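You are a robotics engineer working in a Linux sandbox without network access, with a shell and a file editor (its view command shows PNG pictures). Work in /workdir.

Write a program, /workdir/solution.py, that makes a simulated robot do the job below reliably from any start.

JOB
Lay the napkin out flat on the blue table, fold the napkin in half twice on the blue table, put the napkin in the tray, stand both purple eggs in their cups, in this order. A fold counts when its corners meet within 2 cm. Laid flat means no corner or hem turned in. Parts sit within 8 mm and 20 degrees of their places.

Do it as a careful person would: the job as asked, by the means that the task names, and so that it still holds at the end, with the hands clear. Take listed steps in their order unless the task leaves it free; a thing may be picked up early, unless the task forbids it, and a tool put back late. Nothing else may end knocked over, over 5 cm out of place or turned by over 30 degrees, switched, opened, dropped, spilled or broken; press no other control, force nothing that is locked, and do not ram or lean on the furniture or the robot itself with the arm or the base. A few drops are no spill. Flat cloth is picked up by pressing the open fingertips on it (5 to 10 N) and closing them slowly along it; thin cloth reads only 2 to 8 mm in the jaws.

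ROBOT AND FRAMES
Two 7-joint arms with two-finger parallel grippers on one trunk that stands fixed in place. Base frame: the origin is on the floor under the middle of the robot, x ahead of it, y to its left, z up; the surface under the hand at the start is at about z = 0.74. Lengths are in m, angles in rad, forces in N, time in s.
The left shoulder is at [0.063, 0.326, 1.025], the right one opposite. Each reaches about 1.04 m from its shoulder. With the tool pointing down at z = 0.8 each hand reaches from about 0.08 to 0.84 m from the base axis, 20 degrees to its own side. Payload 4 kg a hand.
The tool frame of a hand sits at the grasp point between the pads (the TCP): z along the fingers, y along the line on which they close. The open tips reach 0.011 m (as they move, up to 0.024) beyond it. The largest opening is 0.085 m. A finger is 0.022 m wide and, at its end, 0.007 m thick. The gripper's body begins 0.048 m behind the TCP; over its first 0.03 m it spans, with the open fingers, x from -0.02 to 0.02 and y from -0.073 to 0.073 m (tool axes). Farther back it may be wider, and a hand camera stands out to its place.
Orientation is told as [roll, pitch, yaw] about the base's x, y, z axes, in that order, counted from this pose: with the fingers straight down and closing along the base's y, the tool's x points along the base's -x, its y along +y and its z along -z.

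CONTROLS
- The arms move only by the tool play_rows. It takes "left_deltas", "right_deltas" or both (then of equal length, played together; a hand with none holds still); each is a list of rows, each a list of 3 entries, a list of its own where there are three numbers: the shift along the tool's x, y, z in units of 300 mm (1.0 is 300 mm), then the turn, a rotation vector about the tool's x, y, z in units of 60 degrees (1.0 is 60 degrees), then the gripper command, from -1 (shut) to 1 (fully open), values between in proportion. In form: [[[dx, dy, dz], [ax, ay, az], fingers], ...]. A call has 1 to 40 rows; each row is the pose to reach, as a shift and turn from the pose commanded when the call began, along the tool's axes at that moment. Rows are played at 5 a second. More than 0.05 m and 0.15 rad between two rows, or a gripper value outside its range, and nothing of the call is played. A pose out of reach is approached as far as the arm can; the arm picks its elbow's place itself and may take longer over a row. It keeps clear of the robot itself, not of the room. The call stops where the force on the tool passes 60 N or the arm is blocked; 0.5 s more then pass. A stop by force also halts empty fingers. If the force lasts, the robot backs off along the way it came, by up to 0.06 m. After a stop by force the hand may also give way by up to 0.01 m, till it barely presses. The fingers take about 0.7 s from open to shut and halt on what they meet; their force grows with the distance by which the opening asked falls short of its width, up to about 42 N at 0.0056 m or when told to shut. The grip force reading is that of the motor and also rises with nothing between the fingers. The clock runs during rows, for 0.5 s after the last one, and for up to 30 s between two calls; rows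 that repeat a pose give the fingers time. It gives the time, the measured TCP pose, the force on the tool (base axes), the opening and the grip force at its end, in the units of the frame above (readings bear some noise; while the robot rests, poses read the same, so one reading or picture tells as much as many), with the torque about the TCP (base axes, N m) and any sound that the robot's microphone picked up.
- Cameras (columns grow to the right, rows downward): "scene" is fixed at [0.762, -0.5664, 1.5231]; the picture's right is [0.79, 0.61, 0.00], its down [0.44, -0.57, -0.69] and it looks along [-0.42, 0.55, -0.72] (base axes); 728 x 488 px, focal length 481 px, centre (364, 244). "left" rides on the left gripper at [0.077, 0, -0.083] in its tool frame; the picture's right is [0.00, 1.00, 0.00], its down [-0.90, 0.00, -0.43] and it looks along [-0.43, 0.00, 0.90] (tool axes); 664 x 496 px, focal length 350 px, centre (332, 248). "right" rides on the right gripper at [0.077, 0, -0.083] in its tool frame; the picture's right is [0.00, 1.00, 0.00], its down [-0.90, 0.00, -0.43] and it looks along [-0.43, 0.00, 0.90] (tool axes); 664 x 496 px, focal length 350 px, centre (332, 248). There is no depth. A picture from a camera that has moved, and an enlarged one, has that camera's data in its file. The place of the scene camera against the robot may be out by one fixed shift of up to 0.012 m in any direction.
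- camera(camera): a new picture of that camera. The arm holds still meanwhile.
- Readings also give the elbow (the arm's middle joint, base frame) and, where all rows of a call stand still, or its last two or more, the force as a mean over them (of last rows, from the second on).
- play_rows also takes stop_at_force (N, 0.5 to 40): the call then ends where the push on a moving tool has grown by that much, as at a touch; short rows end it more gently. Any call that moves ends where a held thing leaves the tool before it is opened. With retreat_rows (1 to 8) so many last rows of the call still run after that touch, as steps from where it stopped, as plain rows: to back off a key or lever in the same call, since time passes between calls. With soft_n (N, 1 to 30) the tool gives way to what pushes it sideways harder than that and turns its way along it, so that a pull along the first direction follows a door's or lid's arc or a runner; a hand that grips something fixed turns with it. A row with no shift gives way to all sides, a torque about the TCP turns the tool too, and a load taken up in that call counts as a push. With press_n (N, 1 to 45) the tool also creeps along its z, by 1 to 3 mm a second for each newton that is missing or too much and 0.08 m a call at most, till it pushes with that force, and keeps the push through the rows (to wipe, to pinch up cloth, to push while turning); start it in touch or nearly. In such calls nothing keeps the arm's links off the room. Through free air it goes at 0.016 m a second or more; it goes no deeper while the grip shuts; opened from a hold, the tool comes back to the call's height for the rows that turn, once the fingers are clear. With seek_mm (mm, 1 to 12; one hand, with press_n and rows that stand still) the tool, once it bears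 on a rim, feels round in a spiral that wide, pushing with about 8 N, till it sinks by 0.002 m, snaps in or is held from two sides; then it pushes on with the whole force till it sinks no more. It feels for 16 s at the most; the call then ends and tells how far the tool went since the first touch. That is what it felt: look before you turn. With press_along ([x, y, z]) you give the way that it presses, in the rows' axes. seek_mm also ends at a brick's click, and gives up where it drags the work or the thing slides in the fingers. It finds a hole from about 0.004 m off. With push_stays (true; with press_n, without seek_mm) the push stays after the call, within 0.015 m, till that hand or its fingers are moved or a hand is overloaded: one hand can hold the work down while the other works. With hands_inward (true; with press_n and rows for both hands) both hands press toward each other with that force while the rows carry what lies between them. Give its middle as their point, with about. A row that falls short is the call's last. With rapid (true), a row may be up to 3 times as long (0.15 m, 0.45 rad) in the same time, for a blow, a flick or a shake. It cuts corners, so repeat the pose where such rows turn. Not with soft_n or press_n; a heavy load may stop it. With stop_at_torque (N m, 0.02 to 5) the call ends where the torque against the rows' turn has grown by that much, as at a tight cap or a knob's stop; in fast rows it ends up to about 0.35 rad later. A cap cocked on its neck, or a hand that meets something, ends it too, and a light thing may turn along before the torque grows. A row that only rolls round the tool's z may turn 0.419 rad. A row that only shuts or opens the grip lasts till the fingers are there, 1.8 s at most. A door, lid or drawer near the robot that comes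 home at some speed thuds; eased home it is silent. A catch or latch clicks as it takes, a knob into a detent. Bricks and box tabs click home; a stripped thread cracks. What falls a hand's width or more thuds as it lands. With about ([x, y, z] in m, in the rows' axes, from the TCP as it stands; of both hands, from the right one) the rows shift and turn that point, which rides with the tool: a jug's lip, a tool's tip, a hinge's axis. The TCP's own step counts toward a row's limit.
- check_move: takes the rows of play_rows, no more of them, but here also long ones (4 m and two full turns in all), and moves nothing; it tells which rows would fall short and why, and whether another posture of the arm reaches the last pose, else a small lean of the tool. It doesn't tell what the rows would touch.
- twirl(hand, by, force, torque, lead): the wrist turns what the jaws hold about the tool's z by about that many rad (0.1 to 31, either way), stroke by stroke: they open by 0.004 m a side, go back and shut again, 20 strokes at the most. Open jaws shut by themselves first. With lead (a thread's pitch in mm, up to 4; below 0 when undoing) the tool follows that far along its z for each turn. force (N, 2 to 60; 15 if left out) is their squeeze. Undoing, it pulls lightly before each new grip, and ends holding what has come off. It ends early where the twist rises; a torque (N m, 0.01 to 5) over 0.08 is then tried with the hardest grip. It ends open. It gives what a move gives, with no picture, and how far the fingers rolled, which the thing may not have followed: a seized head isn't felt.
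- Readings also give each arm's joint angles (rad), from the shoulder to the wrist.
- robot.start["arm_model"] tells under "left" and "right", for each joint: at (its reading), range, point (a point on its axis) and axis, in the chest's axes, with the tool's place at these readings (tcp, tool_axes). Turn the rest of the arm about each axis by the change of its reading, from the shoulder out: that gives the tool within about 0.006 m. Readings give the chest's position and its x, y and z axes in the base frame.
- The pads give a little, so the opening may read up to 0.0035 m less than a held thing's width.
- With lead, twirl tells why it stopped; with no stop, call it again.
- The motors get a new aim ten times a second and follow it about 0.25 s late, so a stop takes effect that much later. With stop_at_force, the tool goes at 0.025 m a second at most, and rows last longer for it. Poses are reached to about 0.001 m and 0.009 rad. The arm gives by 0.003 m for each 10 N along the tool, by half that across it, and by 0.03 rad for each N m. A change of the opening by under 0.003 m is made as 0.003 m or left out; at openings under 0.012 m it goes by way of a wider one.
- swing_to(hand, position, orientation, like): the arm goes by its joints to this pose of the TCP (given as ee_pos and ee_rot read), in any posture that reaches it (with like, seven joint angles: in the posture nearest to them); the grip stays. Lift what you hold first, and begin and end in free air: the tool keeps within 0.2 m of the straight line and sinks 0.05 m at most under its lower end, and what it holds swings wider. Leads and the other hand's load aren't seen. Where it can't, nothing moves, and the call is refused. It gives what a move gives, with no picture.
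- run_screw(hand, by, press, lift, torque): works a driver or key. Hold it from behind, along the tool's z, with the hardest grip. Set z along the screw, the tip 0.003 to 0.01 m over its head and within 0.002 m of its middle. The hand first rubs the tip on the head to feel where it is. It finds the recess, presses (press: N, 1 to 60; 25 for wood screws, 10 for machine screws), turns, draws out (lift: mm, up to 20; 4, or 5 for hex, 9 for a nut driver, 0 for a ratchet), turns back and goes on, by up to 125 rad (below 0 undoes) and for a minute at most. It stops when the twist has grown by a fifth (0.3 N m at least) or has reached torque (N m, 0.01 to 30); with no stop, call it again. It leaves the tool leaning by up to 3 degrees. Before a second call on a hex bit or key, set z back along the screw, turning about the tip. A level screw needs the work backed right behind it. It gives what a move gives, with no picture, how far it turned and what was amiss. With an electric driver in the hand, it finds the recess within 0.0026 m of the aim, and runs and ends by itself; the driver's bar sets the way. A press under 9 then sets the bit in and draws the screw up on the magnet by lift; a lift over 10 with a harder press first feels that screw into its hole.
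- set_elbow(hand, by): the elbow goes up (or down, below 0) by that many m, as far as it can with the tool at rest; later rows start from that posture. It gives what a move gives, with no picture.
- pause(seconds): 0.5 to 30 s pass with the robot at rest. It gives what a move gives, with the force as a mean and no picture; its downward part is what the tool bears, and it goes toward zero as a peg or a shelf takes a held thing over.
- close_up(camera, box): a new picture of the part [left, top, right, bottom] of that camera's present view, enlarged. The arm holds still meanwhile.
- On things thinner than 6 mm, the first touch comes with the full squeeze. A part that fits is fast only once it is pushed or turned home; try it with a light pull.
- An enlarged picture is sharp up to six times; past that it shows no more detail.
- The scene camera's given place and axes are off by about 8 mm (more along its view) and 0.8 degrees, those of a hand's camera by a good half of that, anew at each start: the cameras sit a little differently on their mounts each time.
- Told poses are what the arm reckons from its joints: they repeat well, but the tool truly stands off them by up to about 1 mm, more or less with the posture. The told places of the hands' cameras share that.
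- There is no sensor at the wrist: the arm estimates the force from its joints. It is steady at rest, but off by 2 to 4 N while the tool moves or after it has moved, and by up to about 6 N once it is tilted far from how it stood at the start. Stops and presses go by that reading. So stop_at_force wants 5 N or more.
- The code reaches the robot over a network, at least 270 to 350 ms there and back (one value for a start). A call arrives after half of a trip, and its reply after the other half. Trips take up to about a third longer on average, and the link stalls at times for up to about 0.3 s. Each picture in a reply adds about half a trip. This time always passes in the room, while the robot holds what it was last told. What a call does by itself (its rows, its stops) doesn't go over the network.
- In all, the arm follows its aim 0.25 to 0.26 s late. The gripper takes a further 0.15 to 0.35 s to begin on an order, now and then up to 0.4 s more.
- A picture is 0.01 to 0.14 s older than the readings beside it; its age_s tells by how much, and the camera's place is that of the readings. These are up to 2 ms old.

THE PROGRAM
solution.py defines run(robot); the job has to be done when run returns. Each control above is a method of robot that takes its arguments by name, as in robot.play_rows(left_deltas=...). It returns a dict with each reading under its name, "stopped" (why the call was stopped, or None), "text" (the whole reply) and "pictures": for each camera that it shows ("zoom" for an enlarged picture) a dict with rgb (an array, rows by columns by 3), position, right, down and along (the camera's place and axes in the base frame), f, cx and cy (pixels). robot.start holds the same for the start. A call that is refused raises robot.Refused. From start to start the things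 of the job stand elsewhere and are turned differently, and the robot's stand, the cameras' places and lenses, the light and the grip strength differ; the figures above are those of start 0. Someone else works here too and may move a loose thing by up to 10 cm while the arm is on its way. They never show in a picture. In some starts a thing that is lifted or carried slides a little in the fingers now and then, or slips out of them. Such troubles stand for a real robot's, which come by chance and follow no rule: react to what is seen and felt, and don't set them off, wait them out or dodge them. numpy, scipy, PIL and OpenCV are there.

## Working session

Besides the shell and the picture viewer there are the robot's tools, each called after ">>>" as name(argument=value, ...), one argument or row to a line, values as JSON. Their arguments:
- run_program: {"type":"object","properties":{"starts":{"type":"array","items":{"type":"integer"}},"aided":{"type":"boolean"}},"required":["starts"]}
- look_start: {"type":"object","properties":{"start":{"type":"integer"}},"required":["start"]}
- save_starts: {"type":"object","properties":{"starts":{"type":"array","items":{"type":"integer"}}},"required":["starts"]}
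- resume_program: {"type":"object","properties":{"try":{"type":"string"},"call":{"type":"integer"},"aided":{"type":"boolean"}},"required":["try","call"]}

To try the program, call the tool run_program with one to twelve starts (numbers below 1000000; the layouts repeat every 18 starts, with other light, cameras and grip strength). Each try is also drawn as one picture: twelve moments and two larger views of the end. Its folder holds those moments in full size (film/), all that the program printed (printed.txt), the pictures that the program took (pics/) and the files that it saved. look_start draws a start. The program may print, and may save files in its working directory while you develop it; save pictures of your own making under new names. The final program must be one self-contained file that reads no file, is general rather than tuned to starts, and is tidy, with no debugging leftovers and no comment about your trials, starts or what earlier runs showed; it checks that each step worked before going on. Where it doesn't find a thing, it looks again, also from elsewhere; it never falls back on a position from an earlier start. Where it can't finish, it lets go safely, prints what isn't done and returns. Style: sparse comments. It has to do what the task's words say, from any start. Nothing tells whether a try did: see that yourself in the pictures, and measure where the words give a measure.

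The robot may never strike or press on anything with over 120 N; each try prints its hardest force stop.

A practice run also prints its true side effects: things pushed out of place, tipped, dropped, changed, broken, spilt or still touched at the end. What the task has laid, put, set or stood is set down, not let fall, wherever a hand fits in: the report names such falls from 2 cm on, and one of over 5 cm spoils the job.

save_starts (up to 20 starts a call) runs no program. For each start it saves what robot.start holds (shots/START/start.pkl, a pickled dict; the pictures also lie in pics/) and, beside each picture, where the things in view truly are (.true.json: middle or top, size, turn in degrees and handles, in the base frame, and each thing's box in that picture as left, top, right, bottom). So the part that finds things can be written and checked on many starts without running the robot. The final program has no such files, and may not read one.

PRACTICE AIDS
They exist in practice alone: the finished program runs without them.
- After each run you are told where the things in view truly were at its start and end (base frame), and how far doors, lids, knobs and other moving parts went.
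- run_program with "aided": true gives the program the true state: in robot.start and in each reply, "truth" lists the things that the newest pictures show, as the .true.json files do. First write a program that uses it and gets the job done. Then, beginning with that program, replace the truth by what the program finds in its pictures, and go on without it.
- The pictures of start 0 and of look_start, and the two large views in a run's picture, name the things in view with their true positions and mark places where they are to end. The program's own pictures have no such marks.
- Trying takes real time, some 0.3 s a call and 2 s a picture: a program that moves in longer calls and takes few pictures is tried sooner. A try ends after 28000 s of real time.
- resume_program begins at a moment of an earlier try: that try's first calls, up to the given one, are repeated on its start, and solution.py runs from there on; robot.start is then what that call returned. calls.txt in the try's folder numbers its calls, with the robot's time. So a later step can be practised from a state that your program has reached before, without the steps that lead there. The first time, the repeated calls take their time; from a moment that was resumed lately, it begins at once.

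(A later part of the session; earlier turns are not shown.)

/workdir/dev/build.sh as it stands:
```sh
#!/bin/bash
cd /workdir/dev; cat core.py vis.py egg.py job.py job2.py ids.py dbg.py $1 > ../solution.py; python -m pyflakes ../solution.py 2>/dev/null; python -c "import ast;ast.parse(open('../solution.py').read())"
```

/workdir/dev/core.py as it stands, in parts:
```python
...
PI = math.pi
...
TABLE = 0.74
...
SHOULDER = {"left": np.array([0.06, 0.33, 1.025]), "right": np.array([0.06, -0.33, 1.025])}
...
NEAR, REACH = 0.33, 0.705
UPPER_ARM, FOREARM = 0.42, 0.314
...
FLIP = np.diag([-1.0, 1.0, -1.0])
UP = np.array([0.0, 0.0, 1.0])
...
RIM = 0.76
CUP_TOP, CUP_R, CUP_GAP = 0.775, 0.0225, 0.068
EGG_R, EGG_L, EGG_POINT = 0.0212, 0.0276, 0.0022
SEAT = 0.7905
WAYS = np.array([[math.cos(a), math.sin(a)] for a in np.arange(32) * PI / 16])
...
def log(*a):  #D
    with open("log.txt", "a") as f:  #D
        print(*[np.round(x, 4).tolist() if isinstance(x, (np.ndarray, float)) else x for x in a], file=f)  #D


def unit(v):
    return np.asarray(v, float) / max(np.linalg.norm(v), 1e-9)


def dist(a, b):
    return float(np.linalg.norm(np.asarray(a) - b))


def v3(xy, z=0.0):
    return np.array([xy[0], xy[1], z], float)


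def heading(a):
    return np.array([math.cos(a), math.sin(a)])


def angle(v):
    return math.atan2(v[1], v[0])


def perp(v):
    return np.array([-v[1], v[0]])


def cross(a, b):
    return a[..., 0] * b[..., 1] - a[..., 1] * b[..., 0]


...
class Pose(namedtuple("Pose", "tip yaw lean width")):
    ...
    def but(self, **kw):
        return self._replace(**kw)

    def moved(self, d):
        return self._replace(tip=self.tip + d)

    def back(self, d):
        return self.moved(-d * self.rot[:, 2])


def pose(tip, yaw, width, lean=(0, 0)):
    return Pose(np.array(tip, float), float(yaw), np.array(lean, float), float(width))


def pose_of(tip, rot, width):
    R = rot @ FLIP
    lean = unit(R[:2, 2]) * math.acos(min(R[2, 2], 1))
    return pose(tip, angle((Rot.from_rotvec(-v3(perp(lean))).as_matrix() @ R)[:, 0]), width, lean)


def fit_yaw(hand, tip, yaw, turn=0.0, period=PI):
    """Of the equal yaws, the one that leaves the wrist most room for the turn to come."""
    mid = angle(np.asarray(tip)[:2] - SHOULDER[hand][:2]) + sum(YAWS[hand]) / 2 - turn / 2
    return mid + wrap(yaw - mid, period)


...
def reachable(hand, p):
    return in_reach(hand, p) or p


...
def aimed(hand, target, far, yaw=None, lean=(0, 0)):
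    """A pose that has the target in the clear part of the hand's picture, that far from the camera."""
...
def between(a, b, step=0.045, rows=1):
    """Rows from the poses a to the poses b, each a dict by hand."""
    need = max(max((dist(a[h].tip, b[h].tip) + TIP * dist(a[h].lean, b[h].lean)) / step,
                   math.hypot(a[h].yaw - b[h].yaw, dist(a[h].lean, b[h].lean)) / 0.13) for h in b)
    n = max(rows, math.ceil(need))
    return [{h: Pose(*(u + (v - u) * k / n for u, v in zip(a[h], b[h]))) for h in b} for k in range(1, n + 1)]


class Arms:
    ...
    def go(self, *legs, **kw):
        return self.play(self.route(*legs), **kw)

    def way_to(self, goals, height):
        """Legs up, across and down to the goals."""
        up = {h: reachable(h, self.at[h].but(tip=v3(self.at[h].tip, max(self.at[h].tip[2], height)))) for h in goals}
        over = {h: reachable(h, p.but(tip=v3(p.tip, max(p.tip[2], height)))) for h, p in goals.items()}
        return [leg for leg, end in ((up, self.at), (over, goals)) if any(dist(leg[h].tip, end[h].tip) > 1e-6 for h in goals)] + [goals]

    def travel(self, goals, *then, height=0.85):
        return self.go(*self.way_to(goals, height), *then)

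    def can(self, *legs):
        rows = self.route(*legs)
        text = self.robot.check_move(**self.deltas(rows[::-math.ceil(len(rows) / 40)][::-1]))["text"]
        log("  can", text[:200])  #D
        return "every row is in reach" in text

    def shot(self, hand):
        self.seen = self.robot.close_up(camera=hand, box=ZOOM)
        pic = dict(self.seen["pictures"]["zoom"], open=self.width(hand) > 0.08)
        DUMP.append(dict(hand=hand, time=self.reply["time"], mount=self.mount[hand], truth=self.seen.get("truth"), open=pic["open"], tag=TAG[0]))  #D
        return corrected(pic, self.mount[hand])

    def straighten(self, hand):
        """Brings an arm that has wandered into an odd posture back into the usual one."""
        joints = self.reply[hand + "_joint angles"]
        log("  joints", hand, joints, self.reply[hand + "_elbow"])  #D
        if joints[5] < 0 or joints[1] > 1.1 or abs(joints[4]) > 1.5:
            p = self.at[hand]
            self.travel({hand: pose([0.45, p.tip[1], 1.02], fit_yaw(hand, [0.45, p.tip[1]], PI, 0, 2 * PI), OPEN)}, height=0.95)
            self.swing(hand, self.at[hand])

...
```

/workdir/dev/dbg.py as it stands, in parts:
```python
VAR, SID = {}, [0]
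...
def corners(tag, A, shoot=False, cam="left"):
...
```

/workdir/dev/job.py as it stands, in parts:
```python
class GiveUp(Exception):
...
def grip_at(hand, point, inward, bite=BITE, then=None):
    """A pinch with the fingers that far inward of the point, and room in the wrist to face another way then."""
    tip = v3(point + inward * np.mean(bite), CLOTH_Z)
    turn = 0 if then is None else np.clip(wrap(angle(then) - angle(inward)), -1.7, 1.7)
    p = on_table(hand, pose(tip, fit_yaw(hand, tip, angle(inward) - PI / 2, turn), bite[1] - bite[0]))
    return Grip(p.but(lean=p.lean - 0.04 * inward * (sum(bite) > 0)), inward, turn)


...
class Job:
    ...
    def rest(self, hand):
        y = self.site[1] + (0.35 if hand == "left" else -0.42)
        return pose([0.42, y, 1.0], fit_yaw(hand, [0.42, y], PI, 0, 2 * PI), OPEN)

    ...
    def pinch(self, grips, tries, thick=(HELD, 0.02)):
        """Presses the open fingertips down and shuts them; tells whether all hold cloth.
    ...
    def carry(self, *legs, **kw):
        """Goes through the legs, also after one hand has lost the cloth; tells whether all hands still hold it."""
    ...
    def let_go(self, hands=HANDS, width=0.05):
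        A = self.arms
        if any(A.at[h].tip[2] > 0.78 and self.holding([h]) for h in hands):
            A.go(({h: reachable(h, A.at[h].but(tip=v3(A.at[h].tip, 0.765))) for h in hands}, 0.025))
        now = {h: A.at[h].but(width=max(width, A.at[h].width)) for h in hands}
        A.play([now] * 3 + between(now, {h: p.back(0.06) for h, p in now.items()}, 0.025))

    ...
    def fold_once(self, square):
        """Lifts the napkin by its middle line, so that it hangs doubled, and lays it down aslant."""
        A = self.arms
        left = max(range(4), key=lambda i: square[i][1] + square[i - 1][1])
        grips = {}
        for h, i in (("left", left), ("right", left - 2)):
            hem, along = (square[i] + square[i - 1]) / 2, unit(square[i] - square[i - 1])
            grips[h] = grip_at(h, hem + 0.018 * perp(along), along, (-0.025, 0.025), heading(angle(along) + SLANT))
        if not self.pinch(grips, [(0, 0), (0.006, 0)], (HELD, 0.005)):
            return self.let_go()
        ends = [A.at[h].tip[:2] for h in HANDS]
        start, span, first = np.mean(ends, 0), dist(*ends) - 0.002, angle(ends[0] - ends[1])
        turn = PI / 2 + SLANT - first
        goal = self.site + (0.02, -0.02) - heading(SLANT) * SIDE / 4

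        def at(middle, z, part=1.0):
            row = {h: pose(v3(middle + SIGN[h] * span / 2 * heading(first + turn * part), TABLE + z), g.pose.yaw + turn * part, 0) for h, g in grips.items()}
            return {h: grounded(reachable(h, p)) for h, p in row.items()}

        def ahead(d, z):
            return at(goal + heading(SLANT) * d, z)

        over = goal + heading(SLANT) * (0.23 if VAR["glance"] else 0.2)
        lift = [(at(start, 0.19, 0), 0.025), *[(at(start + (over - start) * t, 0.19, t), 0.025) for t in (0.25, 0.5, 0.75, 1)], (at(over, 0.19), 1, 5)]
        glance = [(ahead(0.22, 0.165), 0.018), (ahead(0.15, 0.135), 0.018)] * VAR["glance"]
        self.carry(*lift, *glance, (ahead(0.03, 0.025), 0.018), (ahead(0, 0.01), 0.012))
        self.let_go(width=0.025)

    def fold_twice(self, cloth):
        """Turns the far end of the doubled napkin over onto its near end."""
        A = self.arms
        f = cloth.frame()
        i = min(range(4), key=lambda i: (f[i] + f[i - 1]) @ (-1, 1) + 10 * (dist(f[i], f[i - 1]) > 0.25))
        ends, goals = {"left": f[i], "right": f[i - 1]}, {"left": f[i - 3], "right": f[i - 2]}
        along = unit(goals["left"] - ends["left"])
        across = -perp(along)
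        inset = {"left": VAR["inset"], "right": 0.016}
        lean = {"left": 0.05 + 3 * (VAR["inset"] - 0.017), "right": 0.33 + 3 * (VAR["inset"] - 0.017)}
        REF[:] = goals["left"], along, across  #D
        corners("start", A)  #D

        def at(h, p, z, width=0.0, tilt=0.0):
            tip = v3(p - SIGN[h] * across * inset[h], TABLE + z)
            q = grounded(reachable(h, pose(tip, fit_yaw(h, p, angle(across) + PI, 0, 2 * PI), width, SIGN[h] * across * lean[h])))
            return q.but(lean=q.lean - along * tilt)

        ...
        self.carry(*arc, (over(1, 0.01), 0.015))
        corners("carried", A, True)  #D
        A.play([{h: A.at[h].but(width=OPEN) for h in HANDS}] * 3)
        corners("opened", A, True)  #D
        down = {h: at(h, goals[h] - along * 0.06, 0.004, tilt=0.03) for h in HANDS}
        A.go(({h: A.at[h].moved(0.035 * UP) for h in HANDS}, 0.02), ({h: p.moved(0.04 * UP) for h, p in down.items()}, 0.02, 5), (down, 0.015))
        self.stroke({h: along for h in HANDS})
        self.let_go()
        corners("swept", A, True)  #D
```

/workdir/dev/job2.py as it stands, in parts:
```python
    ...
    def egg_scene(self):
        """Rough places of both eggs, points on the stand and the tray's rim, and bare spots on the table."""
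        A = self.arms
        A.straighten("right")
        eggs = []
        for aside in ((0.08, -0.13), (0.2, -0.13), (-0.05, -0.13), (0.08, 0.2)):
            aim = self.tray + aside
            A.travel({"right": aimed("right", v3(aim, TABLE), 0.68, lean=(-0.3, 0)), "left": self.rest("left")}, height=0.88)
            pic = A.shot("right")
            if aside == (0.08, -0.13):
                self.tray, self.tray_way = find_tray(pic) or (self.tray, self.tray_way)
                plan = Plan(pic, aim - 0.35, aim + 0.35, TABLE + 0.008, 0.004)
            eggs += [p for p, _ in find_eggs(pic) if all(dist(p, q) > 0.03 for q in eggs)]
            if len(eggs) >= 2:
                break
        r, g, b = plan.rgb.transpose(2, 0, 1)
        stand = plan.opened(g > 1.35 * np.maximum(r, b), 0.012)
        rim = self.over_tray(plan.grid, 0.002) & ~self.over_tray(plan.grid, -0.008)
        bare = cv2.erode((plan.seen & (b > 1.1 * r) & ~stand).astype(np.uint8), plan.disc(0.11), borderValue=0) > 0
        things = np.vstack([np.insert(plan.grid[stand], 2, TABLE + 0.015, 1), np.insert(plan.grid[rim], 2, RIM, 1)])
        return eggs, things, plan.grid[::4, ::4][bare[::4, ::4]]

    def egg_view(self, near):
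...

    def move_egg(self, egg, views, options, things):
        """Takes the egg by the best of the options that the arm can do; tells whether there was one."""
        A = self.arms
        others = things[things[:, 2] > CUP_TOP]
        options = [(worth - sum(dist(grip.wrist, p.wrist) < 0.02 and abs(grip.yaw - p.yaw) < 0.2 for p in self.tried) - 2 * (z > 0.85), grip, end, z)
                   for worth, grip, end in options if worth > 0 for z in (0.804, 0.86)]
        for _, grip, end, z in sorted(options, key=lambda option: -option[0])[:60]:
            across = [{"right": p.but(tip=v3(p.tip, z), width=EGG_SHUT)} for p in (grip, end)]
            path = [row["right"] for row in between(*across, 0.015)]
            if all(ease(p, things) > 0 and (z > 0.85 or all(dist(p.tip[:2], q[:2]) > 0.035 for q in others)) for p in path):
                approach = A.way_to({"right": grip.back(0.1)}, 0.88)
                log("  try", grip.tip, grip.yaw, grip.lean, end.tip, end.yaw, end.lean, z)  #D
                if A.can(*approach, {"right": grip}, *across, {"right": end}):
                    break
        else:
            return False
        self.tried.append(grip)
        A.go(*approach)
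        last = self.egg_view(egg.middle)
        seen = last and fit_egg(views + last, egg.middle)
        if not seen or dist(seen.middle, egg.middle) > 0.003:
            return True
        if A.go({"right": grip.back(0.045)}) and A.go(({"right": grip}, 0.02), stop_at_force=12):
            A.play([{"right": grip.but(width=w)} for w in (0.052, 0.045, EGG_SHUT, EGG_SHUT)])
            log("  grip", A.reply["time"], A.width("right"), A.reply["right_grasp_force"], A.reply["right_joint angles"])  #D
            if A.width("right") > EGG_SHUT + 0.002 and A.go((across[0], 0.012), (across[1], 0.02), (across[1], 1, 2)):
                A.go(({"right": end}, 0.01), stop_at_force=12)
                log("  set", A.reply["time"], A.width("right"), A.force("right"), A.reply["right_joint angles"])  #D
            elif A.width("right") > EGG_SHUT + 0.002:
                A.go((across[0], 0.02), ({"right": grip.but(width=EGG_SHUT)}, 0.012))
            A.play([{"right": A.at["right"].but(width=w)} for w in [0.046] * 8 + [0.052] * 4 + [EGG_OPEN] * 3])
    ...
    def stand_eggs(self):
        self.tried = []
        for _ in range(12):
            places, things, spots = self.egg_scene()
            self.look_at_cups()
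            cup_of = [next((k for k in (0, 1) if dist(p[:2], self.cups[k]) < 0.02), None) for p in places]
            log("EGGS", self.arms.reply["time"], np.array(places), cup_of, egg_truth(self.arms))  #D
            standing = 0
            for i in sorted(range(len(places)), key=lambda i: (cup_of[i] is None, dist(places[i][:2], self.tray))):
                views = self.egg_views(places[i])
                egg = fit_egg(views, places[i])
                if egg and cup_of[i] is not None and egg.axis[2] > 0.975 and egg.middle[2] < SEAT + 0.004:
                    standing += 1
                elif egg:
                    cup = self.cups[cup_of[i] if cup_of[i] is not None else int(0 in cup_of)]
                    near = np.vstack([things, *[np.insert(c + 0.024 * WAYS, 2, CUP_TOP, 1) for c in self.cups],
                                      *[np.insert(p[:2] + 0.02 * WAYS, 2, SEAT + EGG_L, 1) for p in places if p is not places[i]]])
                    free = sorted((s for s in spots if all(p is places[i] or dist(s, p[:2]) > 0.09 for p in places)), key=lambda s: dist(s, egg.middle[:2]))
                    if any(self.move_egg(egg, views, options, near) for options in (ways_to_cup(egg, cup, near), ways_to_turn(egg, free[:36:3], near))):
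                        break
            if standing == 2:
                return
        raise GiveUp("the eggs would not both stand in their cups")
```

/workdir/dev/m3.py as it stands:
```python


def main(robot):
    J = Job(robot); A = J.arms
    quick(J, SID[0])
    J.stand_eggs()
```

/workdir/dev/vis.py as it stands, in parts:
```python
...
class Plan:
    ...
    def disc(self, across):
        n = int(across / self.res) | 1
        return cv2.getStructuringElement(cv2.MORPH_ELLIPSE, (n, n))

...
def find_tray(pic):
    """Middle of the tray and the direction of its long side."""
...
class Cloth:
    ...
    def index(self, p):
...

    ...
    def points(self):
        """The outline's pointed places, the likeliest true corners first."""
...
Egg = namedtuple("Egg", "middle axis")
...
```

View /workdir/w/m.png

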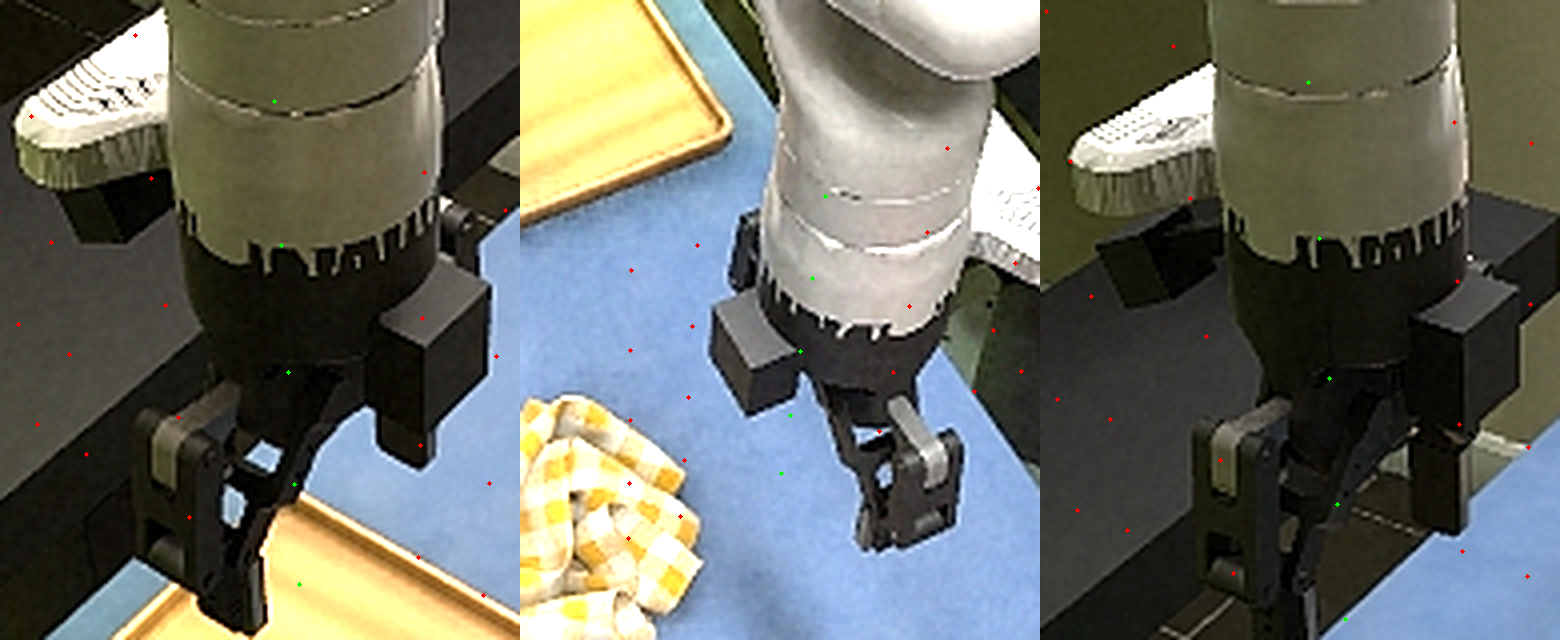

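```bash
cd /workdir/dev; cp egg.py egg_old.py; cp job2.py job2_old.py
cat > egg.py <<'E'


EGG_OPEN, EGG_SHUT = 0.062, 0.038
# The hand as boxes: spans along the tool's x and y, and back from the fingertips.
HAND_BOXES = (((-0.011, 0.011), (0.031, 0.039), (0.003, 0.04)), ((-0.014, 0.014), (0.031, 0.06), (0.04, 0.07)),
              ((-0.02, 0.02), (0.0, 0.07), (0.072, 0.11)), ((-0.054, 0.1), (0.0, 0.02), (0.1, 0.14)),
              ((-0.046, 0.1), (0.0, 0.046), (0.14, 0.18)), ((-0.046, 0.046), (0.0, 0.046), (0.18, 0.38)))
HAND_POINTS = np.array([(x, s * y, -z) for box in HAND_BOXES for s in (1, -1)
                        for x, y, z in itertools.product(*(np.linspace(a, b, 2 + int((b - a) / 0.014)) for a, b in box))])


class Relief:
    """The heights of what stands on the table, from points on its tops, with sloping flanks for a margin."""

    def __init__(self, tops, res=0.002):
        self.res, self.lo, self.size = res, tops.min(0)[:2] - 0.03, ((np.ptp(tops, axis=0)[:2] + 0.06) / res).astype(int)
        heights = np.full(self.size, TABLE)
        np.maximum.at(heights, self.cells(tops), tops[:, 2])
        self.heights = ndimage.grey_dilation(heights, structure=-5 * res * np.maximum(np.hypot(*np.mgrid[-8:9, -8:9]) - 1.5, 0))

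    def cells(self, points):
        return tuple(np.clip(np.rint((points[:, :2] - self.lo) / self.res).astype(int), 0, self.size - 1).T)

    def gap(self, points):
        return (points[:, 2] - self.heights[self.cells(points)]).min()


def ease(p, relief):
    """How well the right hand can take this pose, by its reach, its wrist's bend and twist and its room; below zero it cannot."""
    arm, rot = p.wrist - SHOULDER["right"], p.rot
    reach = np.linalg.norm(arm)
    if not 0.29 < reach < REACH:
        return -9
    dip = math.acos((reach ** 2 + FOREARM ** 2 - UPPER_ARM ** 2) / (2 * reach * FOREARM))
    x, y, z = Rot.from_rotvec(dip * v3(perp(unit(arm[:2])))).apply(arm / reach) @ rot
    bend, twist, gap = math.acos(z), math.atan2(y, x), relief.gap(p.tip + HAND_POINTS @ rot.T)
    if not (0.45 < bend < 1.9 and abs(twist) < 2.45 and gap > 0.001):
        return -9
    return (3 + 50 * min(gap, 0.012) - 2 * abs(reach - 0.55) - 0.5 * (bend - 1.25) ** 2 - 0.1 * twist ** 2
            - 0.6 * p.lean @ p.lean - abs(rot[2, 1]))


def egg_grips(egg, pitch, width, level=0.25):
    """Poses that close across the egg's axis, with the fingers at that angle to it."""
    side = unit(np.cross(UP, egg.axis) + (0, 1e-6, 0))
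    frame = np.stack([np.cross(side, egg.axis), side, egg.axis], 1)
    for rot in frame @ Rot.from_euler("ZY", [(angle(w), pitch) for w in WAYS]).as_matrix() @ FLIP:
        if rot[2, 2] < -0.66 and abs(rot[2, 1]) < level:
            p = pose_of(egg.middle + 0.008 * rot[:, 2], rot, width)
            yield p.but(yaw=fit_yaw("right", p.tip, p.yaw, 0, 2 * PI))


def ways_to_cup(egg, cup, relief):
    """Pairs of a grip and a pose at the cup, each with its worth; a lying egg may be left aslant there, to be taken anew."""
    goals = [(0, Egg(v3(cup, SEAT), UP))]
    if egg.axis[2] < 0.5:
        goals += [(2 * tilt, Egg(v3(cup + 0.003 * way, SEAT - 0.001), v3(way * math.sin(tilt), math.cos(tilt))))
                  for tilt in (0.8, 1.05) for way in WAYS[::2]]
    for pitch in np.arange(-7, 8) * PI / 12:
        grips = [(ease(p, relief), p) for p in egg_grips(egg, pitch, EGG_OPEN)]
        ends = [(ease(p, relief) - cost, p) for cost, goal in goals for p in egg_grips(goal, pitch, EGG_SHUT, 0.01)] if grips else []
        for (a, grip), (b, end) in itertools.product(grips, ends):
            if min(a, b) > -5:
                yield a + b - 0.1 * abs(end.yaw - grip.yaw), grip, end
E
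python - <<'E'
s=open('job2.py').read()
s=s.replace('"""Rough places of both eggs, points on the stand and the tray\'s rim, and bare spots on the table."""','"""Rough places of both eggs, and points on the stand and on the tray\'s rim."""')
s=s.replace("TABLE + 0.008, 0.004)","TABLE + 0.008, 0.003)")
s=s.replace("""        bare = cv2.erode((plan.seen & (b > 1.1 * r) & ~stand).astype(np.uint8), plan.disc(0.11), borderValue=0) > 0
        things = np.vstack([np.insert(plan.grid[stand], 2, TABLE + 0.015, 1), np.insert(plan.grid[rim], 2, RIM, 1)])
        return eggs, things, plan.grid[::4, ::4][bare[::4, ::4]]
""","""        return eggs, [np.insert(plan.grid[stand], 2, TABLE + 0.015, 1), np.insert(plan.grid[rim], 2, RIM, 1)]
""")
a=s.index("    def move_egg"); b=s.index("        self.tried.append(grip)")
s=s[:a]+'''    def move_egg(self, egg, views, cup, tops, others):
        """Takes the egg to the cup in the best way that the arm can do; tells whether there was one."""
        A = self.arms
        rims = [np.insert(c + 0.0235 * WAYS, 2, CUP_TOP, 1) for c in self.cups]
        domes = [np.insert(p[:2] + r * WAYS, 2, SEAT + z, 1) for p in others for r, z in ((0.021, 0.008), (0.016, 0.02), (0.011, 0.026), (0.005, 0.028))]
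        relief = Relief(np.vstack(tops + rims + domes))
        options = [(worth - sum(dist(grip.wrist, p.wrist) < 0.02 and abs(grip.yaw - p.yaw) < 0.3 for p in self.tried) - 2 * (z > 0.85), grip, end, z)
                   for worth, grip, end in ways_to_cup(egg, cup, relief) for z in (0.804, 0.855)]
        options.sort(key=lambda option: -option[0])
        for worth, grip, end, z in options[:40] + options[40::25]:
            across = [{"right": p.but(tip=v3(p.tip, z), width=EGG_SHUT)} for p in (grip, end)]
            path = [row["right"] for row in between(*across, 0.015)]
            if (all(ease(p, relief) > 0 for p in [grip.back(0.04), grip.back(0.08), *path, end.back(0.04), end.back(0.08)])
                    and (z > 0.85 or all(dist(p.tip[:2], q[:2]) > 0.052 for p in path for q in others))):
                approach = A.way_to({"right": grip.back(0.08)}, 0.88)
                log("  try", round(worth, 2), grip.tip, grip.yaw, grip.lean, end.tip, end.yaw, end.lean, z)  #D
                if A.can(*approach, {"right": grip}, *across, {"right": end}):
                    break
        else:
            return False
'''+s[b:]
s=s.replace("places, things, spots = self.egg_scene()","places, tops = self.egg_scene()")
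a=s.index("                    near = np.vstack"); b=s.index("                        break\n            if standing")
s=s[:a]+"                    if self.move_egg(egg, views, cup, tops, [p for p in places if p is not places[i]]):\n"+s[b:]
s=s.replace("""        if A.go({"right": grip.back(0.045)}) and A.go(({"right": grip}, 0.02), stop_at_force=12):""","""        if A.go(({"right": grip}, 0.02), stop_at_force=12):""")
s=s.replace("\n    # Eggs\n",'''
    # The tray

    def look_at_tray(self):
        """The napkin as it shows in the tray, if it does; finds the tray anew."""
        A = self.arms
        for aside in ((0, 0), (0.1, 0), (0, 0.1), (0, -0.1)):
            A.travel({"right": aimed("right", v3(self.tray + aside, RIM), 0.62, lean=(-0.25, 0)), "left": self.rest("left")})
            pic = A.shot("right")
            tray = find_tray(pic)
            log("tray", tray)  #D
            if tray:
                self.tray, self.tray_way = tray
                return pic
        raise GiveUp("the tray was not found")

    def into_tray(self, cloth, facing):
        """Pinches the middle of the last crease, and draws the napkin over the rim and into the tray."""
        A = self.arms
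        f = cloth.frame()
        i = min(range(4), key=lambda i: perp(unit(f[i] - f[i - 1])) @ facing)
        inward = perp(unit(f[i] - f[i - 1]))
        crease = (f[i] + f[i - 1]) / 2
        behind = perp(self.tray_way)
        grip = grip_at("right", crease, inward, (-0.007, 0.043), behind)
        if not self.pinch({"right": grip}, [(0, 1), (0.006, 1)], (0.002, 0.012)):
            return self.let_go(["right"])
        lead = dist(crease, f.mean(0)) - 0.022

        def at(back, z):
            return {"right": reachable("right", pose(v3(self.tray + back * behind, z), grip.pose.yaw + grip.turn, 0))}

        self.carry(({"right": A.at["right"].moved(0.02 * UP)}, 0.012), (at(0.21, 0.765), 0.012, 12), (at(0.16, 0.795), 0.015), (at(0.06, 0.795), 0.015),
                   (at(0.03 - lead, 0.762), 0.015), (at(-lead, 0.753), 0.01))
        self.let_go(["right"], 0.06)

    # Eggs
''')
open('job2.py','w').write(s)
s=open('job.py').read()
s=s.replace('''        corners("swept", A, True)  #D
''','''        corners("swept", A, True)  #D
        return -along
''')
s=s.replace('''(0.23 if VAR["glance"] else 0.2)''','0.23').replace('''        glance = [(ahead(0.22, 0.165), 0.018), (ahead(0.15, 0.135), 0.018)] * VAR["glance"]
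        self.carry(*lift, *glance, (ahead(0.03, 0.025), 0.018), (ahead(0, 0.01), 0.012))''','''        self.carry(*lift, *[(ahead(d, z), 0.018) for d, z in ((0.22, 0.165), (0.15, 0.135), (0.03, 0.025))], (ahead(0, 0.01), 0.012))''')
s=s.replace('''{"left": VAR["inset"], "right": 0.016}''','{"left": 0.028, "right": 0.016}').replace('''{"left": 0.05 + 3 * (VAR["inset"] - 0.017), "right": 0.33 + 3 * (VAR["inset"] - 0.017)}''','{"left": 0.08, "right": 0.36}')
open('job.py','w').write(s)
E
cat > t10.py <<'E'
import time
for f in ('core','vis','egg'): exec(open(f+'.py').read())
TR=[(.452,-.18),(.402,-.28),(.552,-.08),(.552,-.23),(.402,-.08)]
for tray in map(np.array,TR):
    cups=np.array([tray+(0.123,0.034),tray+(0.123,-0.034)])
    g=np.stack(np.meshgrid(np.arange(-.3,.3,.003),np.arange(-.3,.3,.003)),-1).reshape(-1,2)
    rim=g[(abs(g)<(0.167,0.127)).all(1)&~(abs(g)<(0.157,0.117)).all(1)]+tray
    stand=g[(abs(g-(0.05,-0.18))<(0.068,0.026)).all(1)]+tray
    tops=[np.insert(rim,2,RIM,1),np.insert(stand,2,.755,1)]+[np.insert(c + 0.0235 * WAYS, 2, CUP_TOP, 1) for c in cups]
    domes = [np.insert(cups[0] + r * WAYS, 2, SEAT + z, 1) for r, z in ((0.021, 0.008), (0.016, 0.02), (0.011, 0.026), (0.005, 0.028))]
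    R=Relief(np.vstack(tops+domes))
    out=[];t=time.time()
    for off in ((-0.108,-0.18),(0.216,-0.165)):
        for a in np.arange(8)*PI/4:
            o=sorted(ways_to_cup(Egg(v3(tray+off,TABLE+EGG_R),v3(heading(a))),cups[1],R),key=lambda o:-o[0])
            out.append(f"{o[0][0]:.1f}/{np.linalg.norm(o[0][1].lean):.1f}" if o else '--')
    o2=[]
    for a in np.arange(8)*PI/4:
        o=sorted(ways_to_cup(Egg(v3(cups[1],SEAT),v3(heading(a)*.72,.695)),cups[1],R),key=lambda o:-o[0])
        o2.append(f"{o[0][0]:.1f}" if o else '--')
    print(tray,out,o2,round((time.time()-t)/24,2),len(HAND_POINTS))
E
python t10.py
```

```text
[ 0.452 -0.18 ] ['4.6/0.5', '5.5/0.8', '5.2/0.8', '3.9/0.3', '3.9/0.3', '3.7/0.3', '5.0/0.8', '5.4/0.8', '4.4/0.3', '4.5/0.3', '5.5/0.8', '5.0/0.8', '4.8/0.3', '5.0/0.8', '5.2/0.8', '4.5/0.3'] ['6.0', '6.2', '6.4', '6.5', '6.3', '6.4', '6.4', '6.3'] 0.17 2472
[ 0.402 -0.28 ] ['4.3/0.5', '4.5/0.8', '3.8/0.2', '3.9/0.3', '3.8/0.3', '4.0/0.8', '4.5/0.8', '4.7/0.8', '4.3/0.3', '4.5/0.3', '5.7/0.8', '4.9/0.0', '4.9/0.0', '5.0/0.8', '5.2/0.8', '4.4/0.3'] ['5.9', '6.2', '6.3', '6.4', '6.2', '6.2', '6.3', '6.2'] 0.17 2472
[ 0.552 -0.08 ] ['5.0/0.5', '5.6/0.8', '5.6/0.8', '5.1/0.8', '4.2/0.0', '4.1/0.0', '5.2/0.8', '5.6/0.8', '3.7/0.3', '3.9/0.2', '4.1/0.6', '5.5/0.8', '4.6/0.3', '5.2/0.8', '4.6/0.8', '3.7/0.2'] ['5.8', '6.0', '6.1', '6.2', '6.1', '6.3', '6.2', '6.0'] 0.15 2472
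[ 0.552 -0.23 ] ['5.0/0.5', '5.7/0.8', '5.4/0.8', '4.3/0.0', '4.3/0.0', '4.9/0.8', '5.4/0.8', '5.5/0.8', '3.7/0.3', '4.0/0.2', '4.8/0.8', '5.4/0.8', '4.7/0.3', '5.3/0.8', '4.0/0.6', '3.8/0.2'] ['5.9', '6.1', '6.3', '6.3', '6.2', '6.3', '6.3', '6.2'] 0.11 2472
[ 0.402 -0.08 ] ['4.4/0.5', '5.5/0.8', '5.3/0.8', '3.8/0.2', '3.8/0.3', '3.7/0.3', '4.3/0.8', '5.2/0.8', '4.5/0.3', '4.5/0.3', '5.5/0.8', '5.1/0.8', '5.0/0.0', '4.8/0.8', '5.4/0.8', '4.6/0.3'] ['6.0', '6.2', '6.3', '6.4', '6.2', '6.4', '6.3', '6.3'] 0.11 2472
```

```bash
cd /workdir/dev; python - <<'E'
s=open('core.py').read()
s=s.replace("if joints[5] < 0 or joints[1] > 1.1 or abs(joints[4]) > 1.5:","if joints[5] < 0 or not -0.5 < joints[1] < 1.1 or abs(joints[2]) > 1.8 or abs(joints[4]) > 1.5:")
open('core.py','w').write(s)
E
./build.sh m3.py; grep -h joints ../runs/041_start*/log.txt | awk '{print $4,$5,$7}' | tr -d ',' | sort -n | awk 'NR%6==0' | tr '\n' ';'
```

```text
-0.916 -2.419 -0.59;0.25 -0.447 0.112;0.257 -0.494 0.126;0.859 -0.417 0.234;0.97 -0.607 -0.211;1.016 -0.946 0.803;1.04 -0.122 0.106;1.086 -0.873 0.764;1.114 -0.871 0.082;1.185 -1.136 0.354;
```

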